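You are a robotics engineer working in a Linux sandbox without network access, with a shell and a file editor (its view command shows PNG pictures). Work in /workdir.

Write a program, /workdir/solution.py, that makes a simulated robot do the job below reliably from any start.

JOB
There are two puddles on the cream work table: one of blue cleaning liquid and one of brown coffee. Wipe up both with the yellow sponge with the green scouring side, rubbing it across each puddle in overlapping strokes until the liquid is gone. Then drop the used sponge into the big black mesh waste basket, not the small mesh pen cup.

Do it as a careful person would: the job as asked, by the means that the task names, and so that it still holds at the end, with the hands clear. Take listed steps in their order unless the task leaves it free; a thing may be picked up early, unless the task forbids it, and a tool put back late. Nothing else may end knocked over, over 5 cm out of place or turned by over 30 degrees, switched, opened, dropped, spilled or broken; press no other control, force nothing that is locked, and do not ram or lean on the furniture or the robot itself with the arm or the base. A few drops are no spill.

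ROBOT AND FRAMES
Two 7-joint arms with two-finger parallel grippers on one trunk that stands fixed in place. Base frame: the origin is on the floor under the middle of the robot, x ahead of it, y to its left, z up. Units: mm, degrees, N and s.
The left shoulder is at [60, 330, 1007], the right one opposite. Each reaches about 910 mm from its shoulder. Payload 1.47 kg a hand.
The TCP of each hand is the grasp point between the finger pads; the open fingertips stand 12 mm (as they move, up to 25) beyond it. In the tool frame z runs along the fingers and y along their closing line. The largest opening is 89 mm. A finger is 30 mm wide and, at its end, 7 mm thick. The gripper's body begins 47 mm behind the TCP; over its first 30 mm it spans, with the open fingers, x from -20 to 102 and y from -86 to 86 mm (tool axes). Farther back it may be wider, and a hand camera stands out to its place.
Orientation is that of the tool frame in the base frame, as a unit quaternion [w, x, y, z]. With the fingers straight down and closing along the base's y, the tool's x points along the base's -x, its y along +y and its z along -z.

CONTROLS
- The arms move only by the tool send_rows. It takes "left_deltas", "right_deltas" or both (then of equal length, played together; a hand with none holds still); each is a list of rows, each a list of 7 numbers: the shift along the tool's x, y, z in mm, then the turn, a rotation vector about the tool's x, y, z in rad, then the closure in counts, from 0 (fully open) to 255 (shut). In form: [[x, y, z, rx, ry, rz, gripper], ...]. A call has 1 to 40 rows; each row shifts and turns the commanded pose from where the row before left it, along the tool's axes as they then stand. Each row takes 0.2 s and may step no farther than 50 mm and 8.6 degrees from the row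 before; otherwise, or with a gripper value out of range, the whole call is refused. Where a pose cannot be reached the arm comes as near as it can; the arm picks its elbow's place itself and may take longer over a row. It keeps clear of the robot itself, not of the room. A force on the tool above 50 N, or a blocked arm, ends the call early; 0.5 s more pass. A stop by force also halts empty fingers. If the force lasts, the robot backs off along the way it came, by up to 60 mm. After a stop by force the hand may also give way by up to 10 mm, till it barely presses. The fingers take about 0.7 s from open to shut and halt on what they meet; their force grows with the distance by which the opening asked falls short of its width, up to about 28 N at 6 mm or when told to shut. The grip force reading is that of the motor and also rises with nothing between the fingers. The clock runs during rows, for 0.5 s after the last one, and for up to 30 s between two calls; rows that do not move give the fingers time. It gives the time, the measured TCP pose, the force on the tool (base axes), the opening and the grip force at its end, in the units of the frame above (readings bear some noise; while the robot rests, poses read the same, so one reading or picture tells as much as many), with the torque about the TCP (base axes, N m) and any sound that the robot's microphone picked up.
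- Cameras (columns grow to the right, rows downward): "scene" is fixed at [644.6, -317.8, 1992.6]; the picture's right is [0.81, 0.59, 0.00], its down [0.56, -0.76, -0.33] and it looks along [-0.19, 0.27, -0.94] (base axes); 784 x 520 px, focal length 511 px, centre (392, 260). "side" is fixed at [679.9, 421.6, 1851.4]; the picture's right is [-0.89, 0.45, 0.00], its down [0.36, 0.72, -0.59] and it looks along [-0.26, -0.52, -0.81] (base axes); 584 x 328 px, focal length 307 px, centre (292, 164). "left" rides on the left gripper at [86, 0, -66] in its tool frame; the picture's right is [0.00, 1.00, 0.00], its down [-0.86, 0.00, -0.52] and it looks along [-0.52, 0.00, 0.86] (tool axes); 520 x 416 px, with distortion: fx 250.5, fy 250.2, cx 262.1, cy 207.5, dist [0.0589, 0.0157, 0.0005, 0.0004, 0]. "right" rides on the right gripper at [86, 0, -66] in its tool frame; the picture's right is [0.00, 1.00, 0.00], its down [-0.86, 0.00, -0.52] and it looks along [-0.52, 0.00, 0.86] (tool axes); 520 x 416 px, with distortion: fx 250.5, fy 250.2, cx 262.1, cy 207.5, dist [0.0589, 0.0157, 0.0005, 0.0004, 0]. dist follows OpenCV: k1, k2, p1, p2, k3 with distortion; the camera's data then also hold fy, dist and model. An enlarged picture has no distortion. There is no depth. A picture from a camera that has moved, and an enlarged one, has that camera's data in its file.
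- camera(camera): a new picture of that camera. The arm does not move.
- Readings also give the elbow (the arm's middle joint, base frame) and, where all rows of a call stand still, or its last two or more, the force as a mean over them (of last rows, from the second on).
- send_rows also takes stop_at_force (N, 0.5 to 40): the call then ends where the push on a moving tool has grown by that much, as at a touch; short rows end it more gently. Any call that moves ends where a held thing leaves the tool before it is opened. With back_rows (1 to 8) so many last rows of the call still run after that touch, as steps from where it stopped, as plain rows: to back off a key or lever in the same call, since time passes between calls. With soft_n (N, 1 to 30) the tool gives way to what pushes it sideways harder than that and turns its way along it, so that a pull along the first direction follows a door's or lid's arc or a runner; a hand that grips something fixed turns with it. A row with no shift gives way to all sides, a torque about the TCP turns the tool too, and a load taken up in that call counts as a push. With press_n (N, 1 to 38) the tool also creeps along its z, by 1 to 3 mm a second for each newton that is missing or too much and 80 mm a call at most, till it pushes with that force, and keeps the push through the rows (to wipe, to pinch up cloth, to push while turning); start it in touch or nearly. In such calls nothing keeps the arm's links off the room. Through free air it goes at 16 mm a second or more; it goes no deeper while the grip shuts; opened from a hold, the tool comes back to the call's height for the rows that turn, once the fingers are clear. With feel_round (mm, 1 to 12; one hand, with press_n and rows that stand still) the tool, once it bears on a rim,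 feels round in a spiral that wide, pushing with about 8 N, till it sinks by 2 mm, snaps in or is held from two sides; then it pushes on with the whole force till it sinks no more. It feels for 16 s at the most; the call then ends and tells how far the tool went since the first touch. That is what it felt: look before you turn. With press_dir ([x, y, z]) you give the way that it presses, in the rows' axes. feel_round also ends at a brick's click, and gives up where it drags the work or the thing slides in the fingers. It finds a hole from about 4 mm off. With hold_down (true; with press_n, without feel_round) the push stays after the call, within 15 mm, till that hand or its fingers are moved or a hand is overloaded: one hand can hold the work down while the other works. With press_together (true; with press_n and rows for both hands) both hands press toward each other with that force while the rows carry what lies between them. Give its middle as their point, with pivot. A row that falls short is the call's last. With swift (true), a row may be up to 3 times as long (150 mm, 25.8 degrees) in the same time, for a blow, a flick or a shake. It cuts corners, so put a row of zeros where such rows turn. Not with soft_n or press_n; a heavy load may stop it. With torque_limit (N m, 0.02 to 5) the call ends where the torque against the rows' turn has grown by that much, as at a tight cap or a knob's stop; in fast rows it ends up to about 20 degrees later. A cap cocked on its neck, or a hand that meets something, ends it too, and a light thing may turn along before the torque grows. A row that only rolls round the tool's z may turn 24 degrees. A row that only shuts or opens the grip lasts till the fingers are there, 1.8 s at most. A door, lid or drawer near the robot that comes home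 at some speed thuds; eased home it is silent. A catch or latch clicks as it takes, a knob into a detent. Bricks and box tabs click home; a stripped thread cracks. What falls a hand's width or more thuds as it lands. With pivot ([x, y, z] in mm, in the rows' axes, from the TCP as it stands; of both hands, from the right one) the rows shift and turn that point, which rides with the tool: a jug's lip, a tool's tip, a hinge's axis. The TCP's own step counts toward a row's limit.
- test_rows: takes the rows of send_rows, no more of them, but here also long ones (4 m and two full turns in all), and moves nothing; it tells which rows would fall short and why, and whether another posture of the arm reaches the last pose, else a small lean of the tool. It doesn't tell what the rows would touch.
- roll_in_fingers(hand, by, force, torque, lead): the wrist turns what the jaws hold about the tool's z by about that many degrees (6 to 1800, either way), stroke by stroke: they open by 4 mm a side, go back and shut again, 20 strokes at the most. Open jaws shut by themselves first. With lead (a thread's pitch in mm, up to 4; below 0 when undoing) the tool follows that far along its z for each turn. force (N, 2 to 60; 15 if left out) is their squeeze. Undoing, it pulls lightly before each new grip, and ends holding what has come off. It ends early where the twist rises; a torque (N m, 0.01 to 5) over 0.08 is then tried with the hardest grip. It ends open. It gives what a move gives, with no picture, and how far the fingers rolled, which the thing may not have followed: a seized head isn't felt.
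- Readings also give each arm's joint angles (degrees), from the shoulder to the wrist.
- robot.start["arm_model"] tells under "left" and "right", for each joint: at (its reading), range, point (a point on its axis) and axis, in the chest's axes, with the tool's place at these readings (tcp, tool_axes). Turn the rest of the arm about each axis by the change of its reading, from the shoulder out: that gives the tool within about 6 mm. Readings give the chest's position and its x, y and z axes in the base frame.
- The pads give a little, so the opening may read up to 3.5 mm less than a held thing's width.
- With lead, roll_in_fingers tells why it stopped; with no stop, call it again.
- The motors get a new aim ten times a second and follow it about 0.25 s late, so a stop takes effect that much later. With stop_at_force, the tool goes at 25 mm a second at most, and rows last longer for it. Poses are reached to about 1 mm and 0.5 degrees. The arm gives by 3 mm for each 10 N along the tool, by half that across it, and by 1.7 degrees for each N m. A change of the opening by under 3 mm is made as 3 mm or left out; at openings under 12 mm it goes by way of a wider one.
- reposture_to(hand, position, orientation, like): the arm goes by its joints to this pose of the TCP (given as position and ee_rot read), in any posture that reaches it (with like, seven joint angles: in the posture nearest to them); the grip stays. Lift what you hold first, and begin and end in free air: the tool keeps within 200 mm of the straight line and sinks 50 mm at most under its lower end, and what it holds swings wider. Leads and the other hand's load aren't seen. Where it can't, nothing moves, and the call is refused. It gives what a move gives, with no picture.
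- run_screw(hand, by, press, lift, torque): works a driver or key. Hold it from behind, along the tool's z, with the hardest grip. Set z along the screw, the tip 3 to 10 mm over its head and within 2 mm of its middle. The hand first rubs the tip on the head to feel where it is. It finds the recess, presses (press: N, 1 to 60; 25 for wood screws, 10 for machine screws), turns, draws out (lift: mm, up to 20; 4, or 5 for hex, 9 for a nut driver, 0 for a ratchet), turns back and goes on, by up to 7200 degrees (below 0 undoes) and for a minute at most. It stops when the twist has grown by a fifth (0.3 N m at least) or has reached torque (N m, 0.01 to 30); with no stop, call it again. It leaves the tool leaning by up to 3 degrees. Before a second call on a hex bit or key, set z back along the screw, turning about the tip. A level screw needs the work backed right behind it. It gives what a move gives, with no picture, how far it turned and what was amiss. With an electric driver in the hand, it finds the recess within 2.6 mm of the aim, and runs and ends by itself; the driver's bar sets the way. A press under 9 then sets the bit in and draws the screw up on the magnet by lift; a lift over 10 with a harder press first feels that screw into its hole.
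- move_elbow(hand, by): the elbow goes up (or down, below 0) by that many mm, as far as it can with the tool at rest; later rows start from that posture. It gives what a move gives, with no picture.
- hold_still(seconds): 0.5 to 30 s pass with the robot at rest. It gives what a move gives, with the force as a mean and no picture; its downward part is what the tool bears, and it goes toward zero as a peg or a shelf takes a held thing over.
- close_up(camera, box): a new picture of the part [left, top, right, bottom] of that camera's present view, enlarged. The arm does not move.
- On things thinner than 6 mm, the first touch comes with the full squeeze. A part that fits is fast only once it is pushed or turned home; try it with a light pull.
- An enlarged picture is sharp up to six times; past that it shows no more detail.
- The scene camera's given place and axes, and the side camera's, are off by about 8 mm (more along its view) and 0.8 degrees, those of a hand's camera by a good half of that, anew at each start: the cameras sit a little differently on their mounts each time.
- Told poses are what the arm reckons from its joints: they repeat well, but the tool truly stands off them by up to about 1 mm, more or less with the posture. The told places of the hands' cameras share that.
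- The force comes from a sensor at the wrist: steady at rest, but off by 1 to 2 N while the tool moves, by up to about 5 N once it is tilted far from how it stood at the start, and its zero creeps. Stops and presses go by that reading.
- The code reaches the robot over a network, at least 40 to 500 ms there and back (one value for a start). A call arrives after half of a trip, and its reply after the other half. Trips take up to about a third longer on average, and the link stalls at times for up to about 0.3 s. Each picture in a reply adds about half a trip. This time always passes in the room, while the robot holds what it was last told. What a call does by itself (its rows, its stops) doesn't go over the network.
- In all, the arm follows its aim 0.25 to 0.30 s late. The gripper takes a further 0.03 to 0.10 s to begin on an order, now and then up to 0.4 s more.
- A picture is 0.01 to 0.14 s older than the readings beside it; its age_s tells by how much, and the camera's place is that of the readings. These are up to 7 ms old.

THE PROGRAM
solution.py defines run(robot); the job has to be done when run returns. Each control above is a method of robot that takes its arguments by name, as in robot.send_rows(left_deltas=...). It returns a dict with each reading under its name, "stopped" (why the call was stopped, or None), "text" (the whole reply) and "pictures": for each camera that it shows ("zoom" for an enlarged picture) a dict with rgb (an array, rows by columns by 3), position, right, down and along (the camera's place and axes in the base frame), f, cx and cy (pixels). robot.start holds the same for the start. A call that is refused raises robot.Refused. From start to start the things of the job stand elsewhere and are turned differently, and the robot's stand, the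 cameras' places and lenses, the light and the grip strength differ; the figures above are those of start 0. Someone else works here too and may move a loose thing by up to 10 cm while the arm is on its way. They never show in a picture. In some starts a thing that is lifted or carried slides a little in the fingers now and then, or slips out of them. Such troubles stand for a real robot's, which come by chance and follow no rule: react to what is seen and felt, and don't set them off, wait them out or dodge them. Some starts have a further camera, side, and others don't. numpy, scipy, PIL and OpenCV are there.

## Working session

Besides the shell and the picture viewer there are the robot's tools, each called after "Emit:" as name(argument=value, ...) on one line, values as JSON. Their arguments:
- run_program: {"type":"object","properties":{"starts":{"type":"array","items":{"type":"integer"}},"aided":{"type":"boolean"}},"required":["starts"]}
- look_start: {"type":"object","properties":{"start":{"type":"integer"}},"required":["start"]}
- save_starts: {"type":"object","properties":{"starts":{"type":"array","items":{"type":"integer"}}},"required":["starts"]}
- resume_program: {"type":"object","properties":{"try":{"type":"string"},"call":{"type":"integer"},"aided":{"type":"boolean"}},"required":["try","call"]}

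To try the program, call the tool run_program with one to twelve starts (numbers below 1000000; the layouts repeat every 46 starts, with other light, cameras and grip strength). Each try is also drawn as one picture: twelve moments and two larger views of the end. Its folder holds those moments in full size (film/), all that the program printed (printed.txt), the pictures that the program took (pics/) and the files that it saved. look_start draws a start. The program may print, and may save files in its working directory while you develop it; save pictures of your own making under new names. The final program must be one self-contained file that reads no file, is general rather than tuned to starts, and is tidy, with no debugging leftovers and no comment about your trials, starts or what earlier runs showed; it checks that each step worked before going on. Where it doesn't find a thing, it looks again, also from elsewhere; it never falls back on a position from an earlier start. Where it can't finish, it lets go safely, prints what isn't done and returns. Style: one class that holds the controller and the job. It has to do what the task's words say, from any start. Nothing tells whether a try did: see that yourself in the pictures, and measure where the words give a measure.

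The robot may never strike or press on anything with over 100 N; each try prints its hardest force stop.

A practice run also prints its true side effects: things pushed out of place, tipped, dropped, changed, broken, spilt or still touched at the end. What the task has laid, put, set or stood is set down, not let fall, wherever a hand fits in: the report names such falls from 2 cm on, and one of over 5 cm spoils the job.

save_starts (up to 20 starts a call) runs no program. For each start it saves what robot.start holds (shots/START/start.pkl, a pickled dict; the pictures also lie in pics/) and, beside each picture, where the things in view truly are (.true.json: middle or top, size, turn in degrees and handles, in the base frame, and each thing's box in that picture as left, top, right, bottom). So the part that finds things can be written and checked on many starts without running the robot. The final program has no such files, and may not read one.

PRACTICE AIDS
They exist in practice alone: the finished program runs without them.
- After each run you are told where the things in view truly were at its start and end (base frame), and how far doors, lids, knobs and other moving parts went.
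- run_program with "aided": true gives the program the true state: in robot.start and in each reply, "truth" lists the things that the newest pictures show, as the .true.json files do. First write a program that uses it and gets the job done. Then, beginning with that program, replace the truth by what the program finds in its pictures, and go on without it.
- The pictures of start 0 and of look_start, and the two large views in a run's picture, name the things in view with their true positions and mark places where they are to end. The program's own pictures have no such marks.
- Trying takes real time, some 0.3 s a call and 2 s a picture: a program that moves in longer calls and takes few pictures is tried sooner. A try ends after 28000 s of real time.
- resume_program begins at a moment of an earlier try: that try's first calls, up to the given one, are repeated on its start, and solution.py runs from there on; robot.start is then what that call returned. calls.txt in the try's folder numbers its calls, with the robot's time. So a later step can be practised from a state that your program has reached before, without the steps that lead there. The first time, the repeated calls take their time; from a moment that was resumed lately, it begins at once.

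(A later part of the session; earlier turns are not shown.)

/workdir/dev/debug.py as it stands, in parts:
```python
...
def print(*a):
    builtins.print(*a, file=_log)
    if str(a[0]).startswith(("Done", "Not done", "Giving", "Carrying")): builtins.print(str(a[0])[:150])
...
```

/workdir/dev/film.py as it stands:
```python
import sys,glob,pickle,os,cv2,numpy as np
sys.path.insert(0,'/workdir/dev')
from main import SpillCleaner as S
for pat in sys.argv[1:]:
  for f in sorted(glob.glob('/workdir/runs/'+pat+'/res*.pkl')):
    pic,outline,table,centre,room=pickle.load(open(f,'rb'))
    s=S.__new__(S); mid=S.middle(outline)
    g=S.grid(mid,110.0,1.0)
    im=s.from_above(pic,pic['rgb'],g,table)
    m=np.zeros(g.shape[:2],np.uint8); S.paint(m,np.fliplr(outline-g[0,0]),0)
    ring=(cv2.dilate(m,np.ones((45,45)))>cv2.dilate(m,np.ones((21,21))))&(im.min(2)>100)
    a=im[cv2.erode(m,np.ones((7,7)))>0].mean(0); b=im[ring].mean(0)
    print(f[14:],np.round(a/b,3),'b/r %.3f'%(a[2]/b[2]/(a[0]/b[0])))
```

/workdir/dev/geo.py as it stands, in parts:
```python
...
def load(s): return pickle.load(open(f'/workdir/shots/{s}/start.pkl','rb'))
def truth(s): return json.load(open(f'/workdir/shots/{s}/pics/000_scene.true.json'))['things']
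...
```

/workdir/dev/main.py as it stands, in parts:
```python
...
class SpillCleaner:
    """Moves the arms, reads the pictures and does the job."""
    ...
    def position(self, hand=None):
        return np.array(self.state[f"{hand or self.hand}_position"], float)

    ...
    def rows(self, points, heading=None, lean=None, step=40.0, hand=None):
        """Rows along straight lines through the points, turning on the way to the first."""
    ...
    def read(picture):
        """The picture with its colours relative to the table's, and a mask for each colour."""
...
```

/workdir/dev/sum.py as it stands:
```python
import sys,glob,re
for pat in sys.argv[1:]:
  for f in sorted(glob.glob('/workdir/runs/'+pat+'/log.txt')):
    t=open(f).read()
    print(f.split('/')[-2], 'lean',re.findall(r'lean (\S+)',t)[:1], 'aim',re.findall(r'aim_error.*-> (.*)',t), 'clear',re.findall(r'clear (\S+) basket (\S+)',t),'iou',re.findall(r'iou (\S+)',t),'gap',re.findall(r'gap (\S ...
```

Emit:
run_program(starts=[59,60,61,63,64,65,92,93,94,95,96,97])

```text
start 59: the program ran to its end; ended at 113 s after 60 calls; force stops 0; side effects: none; picture: runs/008_start59/film.png
truly, at the start (base frame, mm): sponge middle [515.0, 86.0, 863.0]; waste paper basket middle [563.0, -274.0, 992.0], turned -173.0 degrees
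truly, at the end (base frame, mm): sponge middle [572.0, -294.0, 867.0]; waste paper basket middle [563.0, -274.0, 992.0], turned -173.0 degrees; red fine liner middle [757.0, -115.0, 917.0], turned -90.0 degrees; blue fine liner middle [757.0, -143.0, 917.0], turned -90.0 degrees; top right small parts cabinet drawer middle [985.0, 304.0, 1095.0], slid to 0.0 (shut 0.0, open 125.0); hex key middle [719.0, 315.0, 849.0], turned -88.0 degrees
truly, parts that move: top right small parts cabinet drawer slides from 0 (shut) to 125 (open) mm: 0 at the start, 0 to 0 on the way, 0 at the end; second right small parts cabinet drawer slides from 0 (shut) to 125 (open) mm: 0 at the start, 0 to 0 on the way, 0 at the end; top third small parts cabinet drawer slides from 0 (shut) to 125 (open) mm: 0 at the start, 0 to 0 on the way, 0 at the end; ink pad lid turns from 0 (shut) to 170 (open) degrees: -0 at the start, -0 to -0 on the way, -0 at the end; plot key slides from 0 (shut) to 3 (open) mm: -0 at the start, -0 to -0 on the way, -0 at the end; stop key slides from 0 (shut) to 3 (open) mm: -0 at the start, -0 to -0 on the way, -0 at the end; pen key slides from 0 (shut) to 3 (open) mm: -0 at the start, -0 to -0 on the way, -0 at the end; park key slides from 0 (shut) to 3 (open) mm: -0 at the start, -0 to -0 on the way, -0 at the end
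Done.

start 60: the program ran to its end; ended at 99 s after 60 calls; force stops 0; side effects: none; picture: runs/008_start60/film.png
truly, at the start (base frame, mm): sponge middle [542.0, 187.0, 863.0]; waste paper basket middle [640.0, -250.0, 992.0], turned -90.0 degrees
truly, at the end (base frame, mm): sponge middle [674.0, -276.0, 867.0]; waste paper basket middle [640.0, -250.0, 992.0], turned -90.0 degrees; red fine liner middle [807.0, -65.0, 917.0], turned -90.0 degrees; blue fine liner middle [807.0, -93.0, 917.0], turned -90.0 degrees; hex key middle [769.0, 365.0, 849.0], turned -88.0 degrees
truly, parts that move: plot key slides from 0 (shut) to 3 (open) mm: -0 at the start, -0 to -0 on the way, -0 at the end; stop key slides from 0 (shut) to 3 (open) mm: -0 at the start, -0 to -0 on the way, -0 at the end; ink pad lid turns from 0 (shut) to 170 (open) degrees: -0 at the start, -0 to -0 on the way, -0 at the end; pen key slides from 0 (shut) to 3 (open) mm: -0 at the start, -0 to -0 on the way, -0 at the end; park key slides from 0 (shut) to 3 (open) mm: -0 at the start, -0 to -0 on the way, -0 at the end; design dial turns from -60 (shut) to 60 (open) degrees: -60 at the start, -60 to -60 on the way, -60 at the end; third right small parts cabinet drawer slides from 0 (shut) to 125 (open) mm: 0 at the start, 0 to 0 on the way, 0 at the end; bottom right small parts cabinet drawer slides from 0 (shut) to 125 (open) mm: 0 at the start, 0 to 0 on the way, 0 at the end
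Done.

start 61: the program ran to its end; ended at 105 s after 60 calls; force stops 0; side effects: none; picture: runs/008_start61/film.png
truly, at the start (base frame, mm): sponge middle [490.0, 267.0, 863.0]; waste paper basket middle [544.0, -272.0, 992.0], turned -5.0 degrees
truly, at the end (base frame, mm): sponge middle [536.0, -265.0, 867.0]; waste paper basket middle [544.0, -272.0, 992.0], turned -5.0 degrees; red fine liner middle [707.0, -115.0, 917.0], turned -90.0 degrees; blue fine liner middle [707.0, -143.0, 917.0], turned -90.0 degrees; top right small parts cabinet drawer middle [935.0, 304.0, 1095.0], slid to 0.0 (shut 0.0, open 125.0); hex key middle [669.0, 315.0, 849.0], turned -88.0 degrees
truly, parts that move: top right small parts cabinet drawer slides from 0 (shut) to 125 (open) mm: 0 at the start, 0 to 0 on the way, 0 at the end; second right small parts cabinet drawer slides from 0 (shut) to 125 (open) mm: 0 at the start, 0 to 0 on the way, 0 at the end; top third small parts cabinet drawer slides from 0 (shut) to 125 (open) mm: 0 at the start, 0 to 0 on the way, 0 at the end; bottom right small parts cabinet drawer slides from 0 (shut) to 125 (open) mm: 0 at the start, 0 to 0 on the way, 0 at the end; third right small parts cabinet drawer slides from 0 (shut) to 125 (open) mm: 0 at the start, 0 to 0 on the way, 0 at the end; ink pad lid turns from 0 (shut) to 170 (open) degrees: -0 at the start, -0 to -0 on the way, -0 at the end; plot key slides from 0 (shut) to 3 (open) mm: -0 at the start, -0 to -0 on the way, -0 at the end; stop key slides from 0 (shut) to 3 (open) mm: -0 at the start, -0 to -0 on the way, -0 at the end
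Done.

start 63: the program ran to its end; ended at 110 s after 60 calls; force stops 0; side effects: none; picture: runs/008_start63/film.png
truly, at the start (base frame, mm): sponge middle [595.0, 290.0, 863.0]; waste paper basket middle [590.0, -300.0, 992.0], turned -90.0 degrees
truly, at the end (base frame, mm): sponge middle [590.0, -298.0, 867.0]; waste paper basket middle [590.0, -300.0, 992.0], turned -90.0 degrees; red fine liner middle [757.0, -115.0, 917.0], turned -90.0 degrees; blue fine liner middle [757.0, -143.0, 917.0], turned -90.0 degrees; top right small parts cabinet drawer middle [985.0, 304.0, 1095.0], slid to 0.0 (shut 0.0, open 125.0); hex key middle [719.0, 315.0, 849.0], turned -88.0 degrees
truly, parts that move: top right small parts cabinet drawer slides from 0 (shut) to 125 (open) mm: 0 at the start, 0 to 0 on the way, 0 at the end; second right small parts cabinet drawer slides from 0 (shut) to 125 (open) mm: 0 at the start, 0 to 0 on the way, 0 at the end; top third small parts cabinet drawer slides from 0 (shut) to 125 (open) mm: 0 at the start, 0 to 0 on the way, 0 at the end; third right small parts cabinet drawer slides from 0 (shut) to 125 (open) mm: 0 at the start, 0 to 0 on the way, 0 at the end; bottom right small parts cabinet drawer slides from 0 (shut) to 125 (open) mm: 0 at the start, 0 to 0 on the way, 0 at the end; second third small parts cabinet drawer slides from 0 (shut) to 125 (open) mm: 0 at the start, 0 to 0 on the way, 0 at the end; third third small parts cabinet drawer slides from 0 (shut) to 125 (open) mm: 0 at the start, 0 to 0 on the way, 0 at the end; bottom third small parts cabinet drawer slides from 0 (shut) to 125 (open) mm: 0 at the start, 0 to 0 on the way, 0 at the end
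Done.

start 64: the program ran to its end; ended at 110 s after 60 calls; force stops 0; side effects: none; picture: runs/008_start64/film.png
truly, at the start (base frame, mm): sponge middle [455.0, 171.0, 863.0]; waste paper basket middle [542.0, -241.0, 992.0], turned -94.0 degrees
truly, at the end (base frame, mm): sponge middle [561.0, -253.0, 867.0]; waste paper basket middle [542.0, -241.0, 992.0], turned -94.0 degrees; red fine liner middle [707.0, -65.0, 917.0], turned -90.0 degrees; blue fine liner middle [707.0, -93.0, 917.0], turned -90.0 degrees; hex key middle [669.0, 365.0, 849.0], turned -88.0 degrees
truly, parts that move: second right small parts cabinet drawer slides from 0 (shut) to 125 (open) mm: 0 at the start, 0 to 0 on the way, 0 at the end; ink pad lid turns from 0 (shut) to 170 (open) degrees: -0 at the start, -0 to -0 on the way, -0 at the end; plot key slides from 0 (shut) to 3 (open) mm: -0 at the start, -0 to -0 on the way, -0 at the end; stop key slides from 0 (shut) to 3 (open) mm: -0 at the start, -0 to -0 on the way, -0 at the end; pen key slides from 0 (shut) to 3 (open) mm: -0 at the start, -0 to -0 on the way, -0 at the end; park key slides from 0 (shut) to 3 (open) mm: -0 at the start, -0 to -0 on the way, -0 at the end; third right small parts cabinet drawer slides from 0 (shut) to 125 (open) mm: 0 at the start, 0 to 0 on the way, 0 at the end; bottom right small parts cabinet drawer slides from 0 (shut) to 125 (open) mm: 0 at the start, 0 to 0 on the way, 0 at the end
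Done.

start 65: the program ran to its end; ended at 110 s after 60 calls; force stops 0; side effects: none; picture: runs/008_start65/film.png
truly, at the start (base frame, mm): sponge middle [618.0, 278.0, 863.0]; waste paper basket middle [590.0, -250.0, 992.0], turned -90.0 degrees
truly, at the end (base frame, mm): sponge middle [597.0, -255.0, 867.0]; waste paper basket middle [590.0, -250.0, 992.0], turned -90.0 degrees; red fine liner middle [757.0, -65.0, 917.0], turned -90.0 degrees; nut middle [942.0, 334.0, 1082.0], turned -50.0 degrees; blue fine liner middle [757.0, -93.0, 917.0], turned -90.0 degrees; top right small parts cabinet drawer middle [985.0, 354.0, 1095.0], slid to 0.0 (shut 0.0, open 125.0); second right small parts cabinet drawer middle [985.0, 354.0, 1022.0], slid to 0.0 (shut 0.0, open 125.0); hex key middle [719.0, 365.0, 849.0], turned -88.0 degrees; pen stand middle [755.0, -135.0, 879.0], turned -90.0 degrees
truly, parts that move: top right small parts cabinet drawer slides from 0 (shut) to 125 (open) mm: 0 at the start, 0 to 0 on the way, 0 at the end; second right small parts cabinet drawer slides from 0 (shut) to 125 (open) mm: 0 at the start, 0 to 0 on the way, 0 at the end; top third small parts cabinet drawer slides from 0 (shut) to 125 (open) mm: 0 at the start, 0 to 0 on the way, 0 at the end; third right small parts cabinet drawer slides from 0 (shut) to 125 (open) mm: 0 at the start, 0 to 0 on the way, 0 at the end; second third small parts cabinet drawer slides from 0 (shut) to 125 (open) mm: 0 at the start, 0 to 0 on the way, 0 at the end; bottom right small parts cabinet drawer slides from 0 (shut) to 125 (open) mm: 0 at the start, 0 to 0 on the way, 0 at the end; third third small parts cabinet drawer slides from 0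 (shut) to 125 (open) mm: 0 at the start, 0 to 0 on the way, 0 at the end; bottom third small parts cabinet drawer slides from 0 (shut) to 125 (open) mm: 0 at the start, 0 to 0 on the way, 0 at the end
Done.

start 92: the program ran to its end; ended at 94 s after 60 calls; force stops 0; side effects: none; picture: runs/008_start92/film.png
truly, at the start (base frame, mm): sponge middle [443.0, 40.0, 863.0]; waste paper basket middle [534.0, -218.0, 992.0], turned -92.0 degrees
truly, at the end (base frame, mm): sponge middle [498.0, -182.0, 867.0]; waste paper basket middle [534.0, -218.0, 992.0], turned -92.0 degrees; top right small parts cabinet drawer middle [935.0, 354.0, 1095.0], slid to 0.0 (shut 0.0, open 125.0); red fine liner middle [707.0, -65.0, 917.0], turned -90.0 degrees; blue fine liner middle [707.0, -93.0, 917.0], turned -90.0 degrees; hex key middle [669.0, 365.0, 849.0], turned -88.0 degrees; second right small parts cabinet drawer middle [935.0, 354.0, 1022.0], slid to 0.0 (shut 0.0, open 125.0)
truly, parts that move: top right small parts cabinet drawer slides from 0 (shut) to 125 (open) mm: 0 at the start, 0 to 0 on the way, 0 at the end; second right small parts cabinet drawer slides from 0 (shut) to 125 (open) mm: 0 at the start, 0 to 0 on the way, 0 at the end; ink pad lid turns from 0 (shut) to 170 (open) degrees: -0 at the start, -0 to -0 on the way, -0 at the end; plot key slides from 0 (shut) to 3 (open) mm: -0 at the start, -0 to -0 on the way, -0 at the end; stop key slides from 0 (shut) to 3 (open) mm: -0 at the start, -0 to -0 on the way, -0 at the end; pen key slides from 0 (shut) to 3 (open) mm: -0 at the start, -0 to -0 on the way, -0 at the end; park key slides from 0 (shut) to 3 (open) mm: -0 at the start, -0 to -0 on the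 way, -0 at the end; third right small parts cabinet drawer slides from 0 (shut) to 125 (open) mm: 0 at the start, 0 to 0 on the way, 0 at the end
Done.

start 93: the program ran to its end; ended at 99 s after 60 calls; force stops 0; side effects: none; picture: runs/008_start93/film.png
truly, at the start (base frame, mm): sponge middle [549.0, 157.0, 863.0]; waste paper basket middle [541.0, -245.0, 992.0], turned -93.0 degrees
truly, at the end (base frame, mm): sponge middle [574.0, -261.0, 867.0]; waste paper basket middle [541.0, -245.0, 992.0], turned -93.0 degrees; red fine liner middle [707.0, -65.0, 917.0], turned -90.0 degrees; blue fine liner middle [707.0, -93.0, 917.0], turned -90.0 degrees; top right small parts cabinet drawer middle [935.0, 354.0, 1095.0], slid to 0.0 (shut 0.0, open 125.0); hex key middle [669.0, 365.0, 849.0], turned -88.0 degrees
truly, parts that move: top right small parts cabinet drawer slides from 0 (shut) to 125 (open) mm: 0 at the start, 0 to 0 on the way, 0 at the end; second right small parts cabinet drawer slides from 0 (shut) to 125 (open) mm: 0 at the start, 0 to 0 on the way, 0 at the end; top third small parts cabinet drawer slides from 0 (shut) to 125 (open) mm: 0 at the start, 0 to 0 on the way, 0 at the end; ink pad lid turns from 0 (shut) to 170 (open) degrees: -0 at the start, -0 to -0 on the way, -0 at the end; third right small parts cabinet drawer slides from 0 (shut) to 125 (open) mm: 0 at the start, 0 to 0 on the way, 0 at the end; bottom right small parts cabinet drawer slides from 0 (shut) to 125 (open) mm: 0 at the start, 0 to 0 on the way, 0 at the end; plot key slides from 0 (shut) to 3 (open) mm: -0 at the start, -0 to -0 on the way, -0 at the end; stop key slides from 0 (shut) to 3 (open) mm: -0 at the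 start, -0 to -0 on the way, -0 at the end
Done.

start 94: the program ran to its end; ended at 105 s after 60 calls; force stops 0; side effects: none; picture: runs/008_start94/film.png
truly, at the start (base frame, mm): sponge middle [517.0, 398.0, 863.0]; waste paper basket middle [590.0, -250.0, 992.0], turned -90.0 degrees
truly, at the end (base frame, mm): sponge middle [614.0, -287.0, 867.0]; waste paper basket middle [590.0, -250.0, 992.0], turned -90.0 degrees; red fine liner middle [757.0, -65.0, 917.0], turned -90.0 degrees; blue fine liner middle [757.0, -93.0, 917.0], turned -90.0 degrees; pen stand middle [755.0, -135.0, 879.0], turned -90.0 degrees
truly, parts that move: top right small parts cabinet drawer slides from 0 (shut) to 125 (open) mm: 0 at the start, 0 to 0 on the way, 0 at the end; second right small parts cabinet drawer slides from 0 (shut) to 125 (open) mm: 0 at the start, 0 to 0 on the way, 0 at the end; ink pad lid turns from 0 (shut) to 170 (open) degrees: -0 at the start, -0 to -0 on the way, -0 at the end; plot key slides from 0 (shut) to 3 (open) mm: -0 at the start, -0 to -0 on the way, -0 at the end; stop key slides from 0 (shut) to 3 (open) mm: -0 at the start, -0 to -0 on the way, -0 at the end; pen key slides from 0 (shut) to 3 (open) mm: -0 at the start, -0 to -0 on the way, -0 at the end; park key slides from 0 (shut) to 3 (open) mm: -0 at the start, -0 to -0 on the way, -0 at the end; third right small parts cabinet drawer slides from 0 (shut) to 125 (open) mm: 0 at the start, 0 to 0 on the way, 0 at the end
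Done.

start 95: the program ran to its end; ended at 110 s after 60 calls; force stops 0; side effects: none; picture: runs/008_start95/film.png
truly, at the start (base frame, mm): sponge middle [576.0, 214.0, 863.0]; waste paper basket middle [563.0, -297.0, 992.0], turned 84.0 degrees
truly, at the end (base frame, mm): sponge middle [568.0, -299.0, 867.0]; waste paper basket middle [563.0, -297.0, 992.0], turned 84.0 degrees; red fine liner middle [757.0, -115.0, 917.0], turned -90.0 degrees; blue fine liner middle [757.0, -143.0, 917.0], turned -90.0 degrees; hex key middle [719.0, 315.0, 849.0], turned -88.0 degrees; second right small parts cabinet drawer middle [985.0, 304.0, 1022.0], slid to 0.0 (shut 0.0, open 125.0)
truly, parts that move: second right small parts cabinet drawer slides from 0 (shut) to 125 (open) mm: 0 at the start, 0 to 0 on the way, 0 at the end; third right small parts cabinet drawer slides from 0 (shut) to 125 (open) mm: 0 at the start, 0 to 0 on the way, 0 at the end; bottom right small parts cabinet drawer slides from 0 (shut) to 125 (open) mm: 0 at the start, 0 to 0 on the way, 0 at the end; ink pad lid turns from 0 (shut) to 170 (open) degrees: -0 at the start, -0 to -0 on the way, -0 at the end; plot key slides from 0 (shut) to 3 (open) mm: -0 at the start, -0 to -0 on the way, -0 at the end; stop key slides from 0 (shut) to 3 (open) mm: -0 at the start, -0 to -0 on the way, -0 at the end; pen key slides from 0 (shut) to 3 (open) mm: -0 at the start, -0 to -0 on the way, -0 at the end; park key slides from 0 (shut) to 3 (open) mm: -0 at the start, -0 to -0 on the way, -0 at the end
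Done.

start 96: the program ran to its end; ended at 131 s after 60 calls; force stops 0; side effects: none; picture: runs/008_start96/film.png
truly, at the start (base frame, mm): sponge middle [509.0, -45.0, 863.0]; waste paper basket middle [562.0, -351.0, 992.0], turned 10.0 degrees
truly, at the end (base frame, mm): sponge middle [596.0, -372.0, 867.0]; waste paper basket middle [562.0, -351.0, 992.0], turned 10.0 degrees; red fine liner middle [757.0, -115.0, 917.0], turned -90.0 degrees; blue fine liner middle [757.0, -143.0, 917.0], turned -90.0 degrees; top right small parts cabinet drawer middle [985.0, 304.0, 1095.0], slid to 0.0 (shut 0.0, open 125.0); hex key middle [719.0, 315.0, 849.0], turned -88.0 degrees; second right small parts cabinet drawer middle [985.0, 304.0, 1022.0], slid to 0.0 (shut 0.0, open 125.0)
truly, parts that move: top right small parts cabinet drawer slides from 0 (shut) to 125 (open) mm: 0 at the start, 0 to 0 on the way, 0 at the end; second right small parts cabinet drawer slides from 0 (shut) to 125 (open) mm: 0 at the start, 0 to 0 on the way, 0 at the end; top third small parts cabinet drawer slides from 0 (shut) to 125 (open) mm: 0 at the start, 0 to 0 on the way, 0 at the end; plot key slides from 0 (shut) to 3 (open) mm: -0 at the start, -0 to -0 on the way, -0 at the end; stop key slides from 0 (shut) to 3 (open) mm: -0 at the start, -0 to -0 on the way, -0 at the end; ink pad lid turns from 0 (shut) to 170 (open) degrees: -0 at the start, -0 to -0 on the way, -0 at the end; pen key slides from 0 (shut) to 3 (open) mm: -0 at the start, -0 to -0 on the way, -0 at the end; park key slides from 0 (shut) to 3 (open) mm: -0 at the start, -0 to -0 on the way, -0 at the end
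Done.

start 97: the program ran to its end; ended at 120 s after 60 calls; force stops 0; side effects: none; picture: runs/008_start97/film.png
truly, at the start (base frame, mm): sponge middle [519.0, 430.0, 863.0]; waste paper basket middle [590.0, -250.0, 992.0], turned -90.0 degrees
truly, at the end (base frame, mm): sponge middle [597.0, -240.0, 867.0]; waste paper basket middle [590.0, -250.0, 992.0], turned -90.0 degrees; red fine liner middle [757.0, -65.0, 917.0], turned -90.0 degrees; blue fine liner middle [757.0, -93.0, 917.0], turned -90.0 degrees; top right small parts cabinet drawer middle [985.0, 354.0, 1095.0], slid to 0.0 (shut 0.0, open 125.0); pen stand middle [755.0, -135.0, 879.0], turned -90.0 degrees; hex key middle [719.0, 365.0, 849.0], turned -88.0 degrees
truly, parts that move: top right small parts cabinet drawer slides from 0 (shut) to 125 (open) mm: 0 at the start, 0 to 0 on the way, 0 at the end; second right small parts cabinet drawer slides from 0 (shut) to 125 (open) mm: 0 at the start, 0 to 0 on the way, 0 at the end; top third small parts cabinet drawer slides from 0 (shut) to 125 (open) mm: 0 at the start, 0 to 0 on the way, 0 at the end; ink pad lid turns from 0 (shut) to 170 (open) degrees: -0 at the start, -0 to -0 on the way, -0 at the end; plot key slides from 0 (shut) to 3 (open) mm: -0 at the start, -0 to -0 on the way, -0 at the end; stop key slides from 0 (shut) to 3 (open) mm: -0 at the start, -0 to -0 on the way, -0 at the end; pen key slides from 0 (shut) to 3 (open) mm: -0 at the start, -0 to -0 on the way, -0 at the end; park key slides from 0 (shut) to 3 (open) mm: -0 at the start, -0 to -0 on the way, -0 at the end
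Done.
```

```bash
cd /workdir; python dev/sum.py '008_*'; cd dev; python film.py '008_*' | awk '{print $1,$NF}' | paste - - ; cat ../runs/008_start92/log.txt | cut -c1-190
```

```text
008_start59 lean ['25.0'] aim ['(3.5, 4.7, 0.0)', '(6.8, 0.6, 0.2)'] clear [('28', '38'), ('29', '239')] iou ['0.959', '0.917', '0.893'] gap ['9.8', '8.6'] g ['7.2'] res ['[]', '[]'] []
008_start60 lean ['25.0'] aim ['(4.3, 7.2, 0.7)', '(2.0, 1.2, 0.1)'] clear [('31', '42'), ('37', '241')] iou ['0.965', '0.971', '0.945'] gap ['8.4', '8.4'] g ['7.3'] res ['[]', '[]'] []
008_start61 lean ['25.0'] aim ['(0.3, 4.4, 0.2)', '(4.2, 0.3, 0.3)'] clear [('19', '19'), ('32', '219')] iou ['0.962', '0.967', '0.935'] gap ['7.3', '8.1'] g ['6.8'] res ['[]', '[]'] []
008_start63 lean ['25.0'] aim ['(3.0, 1.1, 0.8)', '(0.3, 0.6, 0.1)'] clear [('32', '41'), ('32', '249')] iou ['0.970', '0.971', '0.945'] gap ['7.9', '7.1'] g ['6.2'] res ['[]', '[]'] []
008_start64 lean ['25.0'] aim ['(0.9, 6.3, 0.0)', '(5.2, 0.4, 0.8)'] clear [('31', '34'), ('35', '238')] iou ['0.954', '0.929', '0.909'] gap ['6.8', '7.8'] g ['6.4'] res ['[]', '[]'] []
008_start65 lean ['25.0'] aim ['(0.7, 0.1, 0.7)', '(0.9, 0.9, 0.0)'] clear [('30', '43'), ('35', '239')] iou ['0.975', '0.976', '0.955'] gap ['7.1', '8.4'] g ['6.5'] res ['[]', '[]'] []
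008_start92 lean ['25.0'] aim ['(0.7, 8.3, 0.8)', '(2.6, 0.1, 0.5)'] clear [('18', '22'), ('35', '212')] iou ['0.957', '0.962', '0.950'] gap ['7.5', '7.7'] g ['6.9'] res ['[]', '[]'] []
008_start93 lean ['25.0'] aim ['(0.5, 9.7, 0.3)', '(0.5, 0.1, 0.7)'] clear [('30', '38'), ('35', '241')] iou ['0.978', '0.972', '0.952'] gap ['8.9', '8.9'] g ['6.6'] res ['[]', '[]'] []
008_start94 lean ['25.0'] aim ['(5.5, 3.8, 0.4)', '(4.0, 0.1, 0.1)'] clear [('32', '47'), ('34', '245')] iou ['0.971', '0.974', '0.968'] gap ['8.2', '7.7'] g ['6.7'] res ['[]', '[]'] []
008_start95 lean ['25.0'] aim ['(5.9, 5.4, 0.0)', '(0.3, 0.4, 0.3)'] clear [('32', '40'), ('30', '245')] iou ['0.970', '0.948', '0.944'] gap ['7.5', '7.4'] g ['6.1'] res ['[]', '[]'] []
008_start96 lean ['25.0'] aim ['(6.0, 0.9, 1.7)', '(1.3, 0.5, 0.6)'] clear [('31', '97'), ('34', '304')] iou ['0.967', '0.981', '0.962'] gap ['7.8', '7.5'] g ['6.7'] res ['[]', '[]'] []
008_start97 lean ['25.0'] aim ['(2.3, 0.5, 1.0)', '(1.2, 0.9, 0.3)'] clear [('32', '37'), ('36', '236')] iou ['0.987', '0.978', '0.930'] gap ['8.9', '10.2'] g ['6.4'] res ['[]', '[]'] []
008_start59/res1.pkl 0.962	008_start59/res2.pkl 0.986
008_start60/res1.pkl 0.956	008_start60/res2.pkl 1.003
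008_start61/res1.pkl 0.961	008_start61/res2.pkl 0.993
008_start63/res1.pkl 0.963	008_start63/res2.pkl 0.998
008_start64/res1.pkl 0.965	008_start64/res2.pkl 0.999
008_start65/res1.pkl 0.963	008_start65/res2.pkl 1.003
008_start92/res1.pkl 0.959	008_start92/res2.pkl 1.001
008_start93/res1.pkl 0.953	008_start93/res2.pkl 0.992
008_start94/res1.pkl 0.960	008_start94/res2.pkl 0.999
008_start95/res1.pkl 0.963	008_start95/res2.pkl 0.996
008_start96/res1.pkl 0.965	008_start96/res2.pkl 0.998
008_start97/res1.pkl 0.964	008_start97/res2.pkl 1.002
   0.0 find_table -> 842.0
   0.0 find_basket -> [ 521.1 -224. ]
  12.6 find_table -> 844.0
  12.6 find_basket -> [ 528.8 -211.3]
survey left lean 25.0 table 844.0 [array([562.4,  27.2]), array([683.3, 185.4])] basket [ 528.8 -211.3] {'scene': array([10. , 18.2]), 'right': array([ 1. , -2.6]), 'side': array([-10.7,  17
  14.4 set_opening(89.0) -> None | p[562.2, 215.6, 1182.5] F[0.0, -0.3, 0.0] w88.8 g0.1 q[7, -10, 3, 101, 6, 65, -15]
  14.4 find_basket -> [ 528.7 -211.4]
  14.4 find_sponge -> ([426.9  29.6], 85.4, 62.8)
  18.1 travel([437.1  51.9 984. ], -94.6) -> None | p[438.0, 50.8, 982.8] F[-0.1, -0.2, -0.1] w88.8 g0.0 q[25, -7, 2, 127, 29, 54, -84]
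  18.1 find_sponge -> ([446.   46.8], 84.7, 64.0)
  18.1 aim_error([446.   46.8], 84.7) -> (0.7, 8.3, 0.8)
  21.9 feel_down(34.6, 4.0, 5.0) -> False | p[446.2, 51.3, 879.1] F[-0.4, 0.1, 0.3] w88.8 g0.0 q[25, 3, 3, 132, 37, 40, -95]
  24.3 feel_down(-2.8, 3.0, 2.0) -> True | p[446.5, 51.3, 864.7] F[-0.3, 0.3, 0.5] w88.8 g0.1 q[25, 5, 4, 133, 38, 38, -96]
  25.1 find_sponge -> ([445.5  45.2], 85.1, 61.9)
  25.1 aim_error([445.5  45.2], 85.1) -> (2.6, 0.1, 0.5)
  26.6 set_opening(40.8) -> None | p[447.5, 51.8, 885.4] F[-0.8, 1.3, 4.6] w41.6 g7.7 q[25, 3, 3, 132, 36, 41, -94]
  27.8 take_sponge() -> None | p[446.4, 51.4, 929.0] F[0.0, 0.0, -0.4] w40.8 g6.9 q[24, -2, 3, 130, 32, 47, -89]
  27.8 find_basket -> [ 524.9 -213. ]
   plan heading -63 bearing -31 n 90 clear 18 basket 22
  30.5 travel([523.  105.4 932.5], -63.0) -> None | p[523.8, 105.3, 933.1] F[-0.2, 0.6, 0.3] w40.8 g6.5 q[21, 0, 0, 129, 29, 35, -64]
   in hand: area 22269 iou 0.957 g 6.5
  30.5 grip_is_sound() -> True
  33.4 feel_down(31.6, 2.0, 4.0) -> True | p[522.8, 105.0, 890.2] F[-0.2, 0.3, 1.4] w41.2 g6.5 q[21, 5, 1, 131, 34, 29, -69]
   pressed [533.9, 83.7, 882.6] [1.4, -2.3, 6.0] gap 7.5
  54.4 rub(<(19, 2)>) -> None | p[532.3, 86.5, 928.6] F[-0.3, 0.4, -0.4] w40.8 g6.0 q[15, 3, 9, 127, 29, 34, -62]
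  54.4 find_basket -> [ 523.4 -212.7]
   plan heading -13 bearing -13 n 70 clear 35 basket 212
  57.4 travel([608.2 204.2 932.5], -13.2) -> None | p[608.5, 203.9, 931.5] F[-0.3, 0.4, -0.1] w40.8 g6.1 q[14, 6, -1, 126, 1, 23, -1]
   in hand: area 22011 iou 0.962 g 6.1
  57.4 grip_is_sound() -> True
  60.4 feel_down(31.6, 2.0, 4.0) -> True | p[608.6, 204.5, 890.8] F[-0.7, 0.6, 1.1] w41.2 g6.8 q[14, 10, -1, 128, 0, 17, 0]
   pressed [631.9, 197.9, 882.8] [2.8, -0.6, 6.2] gap 7.7
  76.7 rub(<(22, 2)>) -> None | p[628.6, 198.3, 926.9] F[-0.3, 0.4, -0.6] w40.8 g6.3 q[12, 10, 1, 121, 0, 24, 0]
  78.1 travel([ 542.1  218.2 1002.5], -13.1) -> None | p[541.8, 218.8, 1002.1] F[-0.3, 0.3, -0.1] w40.8 g6.3 q[12, -13, 1, 134, 1, 33, 0]
  78.1 find_residue -> []
  79.5 travel([ 541.3  185.9 1002.5], -31.1) -> None | p[542.0, 185.1, 1002.5] F[-0.2, 0.2, -0.4] w40.8 g6.5 q[18, -10, -3, 131, 10, 36, -23]
  79.5 find_residue -> []
  79.5 find_basket -> [ 524.8 -213.1]
  79.5 drop_pose() -> ([ 515.1 -201.7 1227.5], -49.4, 35)
  81.6 travel([604.  176.6 987.5], -15.8) -> None | p[603.4, 176.4, 987.4] F[-0.2, 0.4, -0.6] w40.8 g5.9 q[16, 2, 0, 120, 0, 33, -1]
   in hand: area 22086 iou 0.950 g 5.9
  81.6 grip_is_sound() -> True
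  87.5 find_basket -> [ 528.5 -211.7]
   SOUND ['heard: thud']
  89.6 set_opening(89.0) -> None | p[515.6, -201.5, 1226.8] F[-0.5, 0.2, 0.1] w88.8 g0.1 q[42, 26, 12, 55, -7, 65, 3]
  91.1 shows_sponge_in_basket({..}) -> True
  93.6 discard() -> None | p[603.5, 176.7, 1226.7] F[-0.4, 0.5, 0.4] w88.8 g0.1 q[19, 2, -4, 81, 0, 73, 0]
Done.
```

```bash
cd /workdir/dev && cat geo.py | head -30; python - <<'EOF'
import glob,re,json,numpy as np
for f in sorted(glob.glob('/workdir/runs/00[578]*/log.txt')):
    n=int(re.search(r'start(\d+)',f).group(1))
    t=open(f).read()
    m=re.findall(r'aim_error\(\[\s*(\S+)\s+(\S+?)\s*\]',t)[-1]
    tr=None
    for j in glob.glob(f'/workdir/shots/{n%46}/**/*.true.json',recursive=True):
        d=json.load(open(j))
        for o in (d if isinstance(d,list) else d.get('things',d.values())):
            if isinstance(o,dict) and o.get('name')=='sponge': tr=o['middle']
    print(n,np.round(np.array(m,float)-tr[:2]) if tr else (m,None),end='; ')
EOF
```

```text
import pickle,cv2,json,numpy as np
def load(s): return pickle.load(open(f'/workdir/shots/{s}/start.pkl','rb'))
def truth(s): return json.load(open(f'/workdir/shots/{s}/pics/000_scene.true.json'))['things']
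def project(c,P):
    d=np.asarray(P,float)-c['position']
    z=d@np.asarray(c['along']);x=d@np.asarray(c['right'])/z;y=d@np.asarray(c['down'])/z
    if c.get('dist') is not None:
        k1,k2,p1,p2,k3=c['dist'];r2=x*x+y*y;g=1+k1*r2+k2*r2**2+k3*r2**3
        x,y=x*g+2*p1*x*y+p2*(r2+2*x*x),y*g+p1*(r2+2*y*y)+2*p2*x*y
    return np.stack([c['f']*x+c['cx'],c.get('fy',c['f'])*y+c['cy']],-1)
def ortho(c,z,x0,x1,y0,y1,res):
    X,Y=np.meshgrid(np.arange(x1,x0,-res),np.arange(y1,y0,-res),indexing='ij')
    uv=project(c,np.stack([X,Y,np.full_like(X,z,dtype=float)],-1)).astype(np.float32)
    return cv2.remap(c['rgb'],uv[...,0]-.5,uv[...,1]-.5,cv2.INTER_LINEAR)
def tile(ims,cols,name,labels=None):
    h=max(i.shape[0] for i in ims);w=max(i.shape[1] for i in ims)
    rows=(len(ims)+cols-1)//cols
    out=np.zeros((rows*h,cols*w,3),np.uint8)
    for k,i in enumerate(ims):
        i=np.ascontiguousarray(i[:,:,::-1]) if i.ndim==3 else cv2.cvtColor(i,cv2.COLOR_GRAY2BGR)
        if labels is not None: cv2.putText(i,str(labels[k]),(5,20),0,0.6,(0,0,255),2)
        out[k//cols*h:k//cols*h+i.shape[0],k%cols*w:k%cols*w+i.shape[1]]=i
    cv2.imwrite(name,out)Traceback (most recent call last):
  File "<stdin>", line 10, in <module>
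KeyError: 'middle'
```

```bash
cd /workdir/dev && python - <<'EOF'
import glob,re,json,numpy as np
from geo import truth
print(truth(0)[0])
for f in sorted(glob.glob('/workdir/runs/00[578]*/log.txt')):
    n=int(re.search(r'start(\d+)',f).group(1))
    t=open(f).read()
    m=re.findall(r'aim_error\(\[\s*(\S+)\s+(\S+?)\s*\]',t)[-1]
    o=[o for o in truth(n%46) if o['name']=='sponge']
    tr=[v for k,v in o[0].items() if k.startswith(('middle','top'))][0] if o else None
    print(n,np.round(np.array(m,float)-tr[:2]) if tr else (m,None),end='; ')
EOF
```

```text
{'name': 'sponge', 'centre': [443.0, 40.0, 863.0], 'corners': [[477.0, 82.0, 864.0], [417.0, 87.0, 850.0], [409.0, -2.0, 850.0], [469.0, -7.0, 850.0]], 'top_z': 879.0, 'box': [395, 236, 440, 283]}Traceback (most recent call last):
  File "<stdin>", line 10, in <module>
TypeError: 'float' object is not subscriptable
```

```bash
cd /workdir/dev && python - <<'EOF'
import glob,re,json,numpy as np
from geo import truth
for f in sorted(glob.glob('/workdir/runs/00[578]*/log.txt')):
    n=int(re.search(r'start(\d+)',f).group(1))
    t=open(f).read()
    m=re.findall(r'aim_error\(\[\s*(\S+)\s+(\S+?)\s*\]',t)[-1]
    o=[o for o in truth(n%46) if o['name']=='sponge']
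    tr=o[0]['centre'] if o else None
    print(n,np.round(np.array(m,float)-tr[:2]) if tr else (m,None),end='; ')
EOF
```

```text
0 [-5. -1.]; 10 [ 0. -0.]; 16 [-0.  4.]; 7 [4. 1.]; 47 [1. 7.]; 48 [-1.  1.]; 49 [-1.  3.]; 50 [-3.  3.]; 51 [1. 2.]; 52 [-4.  2.]; 54 [-0. -3.]; 55 [-1. -1.]; 57 [6. 0.]; 58 [-0.  3.]; 59 [-6. -8.]; 60 [ 1. -4.]; 61 [2. 4.]; 63 [-2. -1.]; 64 [ 4. -1.]; 65 [-0.  3.]; 92 [2. 5.]; 93 [ 2. -5.]; 94 [12. -1.]; 95 [-0. -0.]; 96 [1. 0.]; 97 [-0. -2.]; 
```

```bash
cd /workdir && cat > dev/inject.py <<'EOF'

# ---- development fault injection ----
import inspect as _inspect
def _inject():
    lines = open("/workdir/dev/queue.txt").read().strip().split("\n")
    spec = lines[0].split()
    open("/workdir/dev/queue.txt", "w").write("\n".join(lines[1:]) + "\n")
    print("INJECT", spec)
    if not spec: return
    builtins.print("INJECT", *spec)
    count = [0]
    if spec[0] == "drop":
        names, nth, frac = spec[1].split("/"), int(spec[2]), float(spec[3])
        play = SpillCleaner.play
        def play3(self, rows, hand=None, **o):
            stack = [f.function for f in _inspect.stack() if f.function not in ("g", "play3", "play2")]
            if self.closure[self.hand] and stack[:len(names)] == names[::-1]:
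                count[0] += 1
                if count[0] == nth:
                    k = max(1, int(round(frac * len(rows))))
                    part = [list(r) for r in rows[:k]]
                    for r in part[-2:]: r[6] = 0
                    play(self, part + [[0.0] * 6 + [0]])
                    play(self, [[0.0] * 6 + [self.closure[self.hand]]] * 2)
                    print("   DROPPED at", self.position())
                    return "the held thing left the tool" if len(spec) < 5 else play(self, rows[k:], hand, **o)
            return play(self, rows, hand, **o)
        SpillCleaner.play = play3
    if spec[0] == "stale":
        upto, off = int(spec[1]), np.array([float(spec[2]), float(spec[3])])
        find = SpillCleaner.find_sponge
        def find3(self, view, close=False):
            r = find(self, view, close)
            if r:
                count[0] += 1
                if count[0] <= upto: return r[0] + off, r[1] + float(spec[4]), r[2]
            return r
        SpillCleaner.find_sponge = find3
_inject()
EOF
cat dev/main.py dev/debug.py dev/inject.py > solution.py
cat > dev/queue.txt <<'EOF'
drop take_sponge/rise_to/move 1 1.0
drop rub/travel/move 1 0.9
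drop rub/travel/move 2 0.9 silent
drop inspect/travel/move 1 1.0
drop discard/move 1 0.9
drop discard/move 2 0.35
stale 2 45 0 0
stale 2 -30 90 25
EOF
sed -i "s/STOP.\*|/STOP.*|INJECT.*|DROPPED.*|/" dev/sum.py
```

```text
(no output)
```

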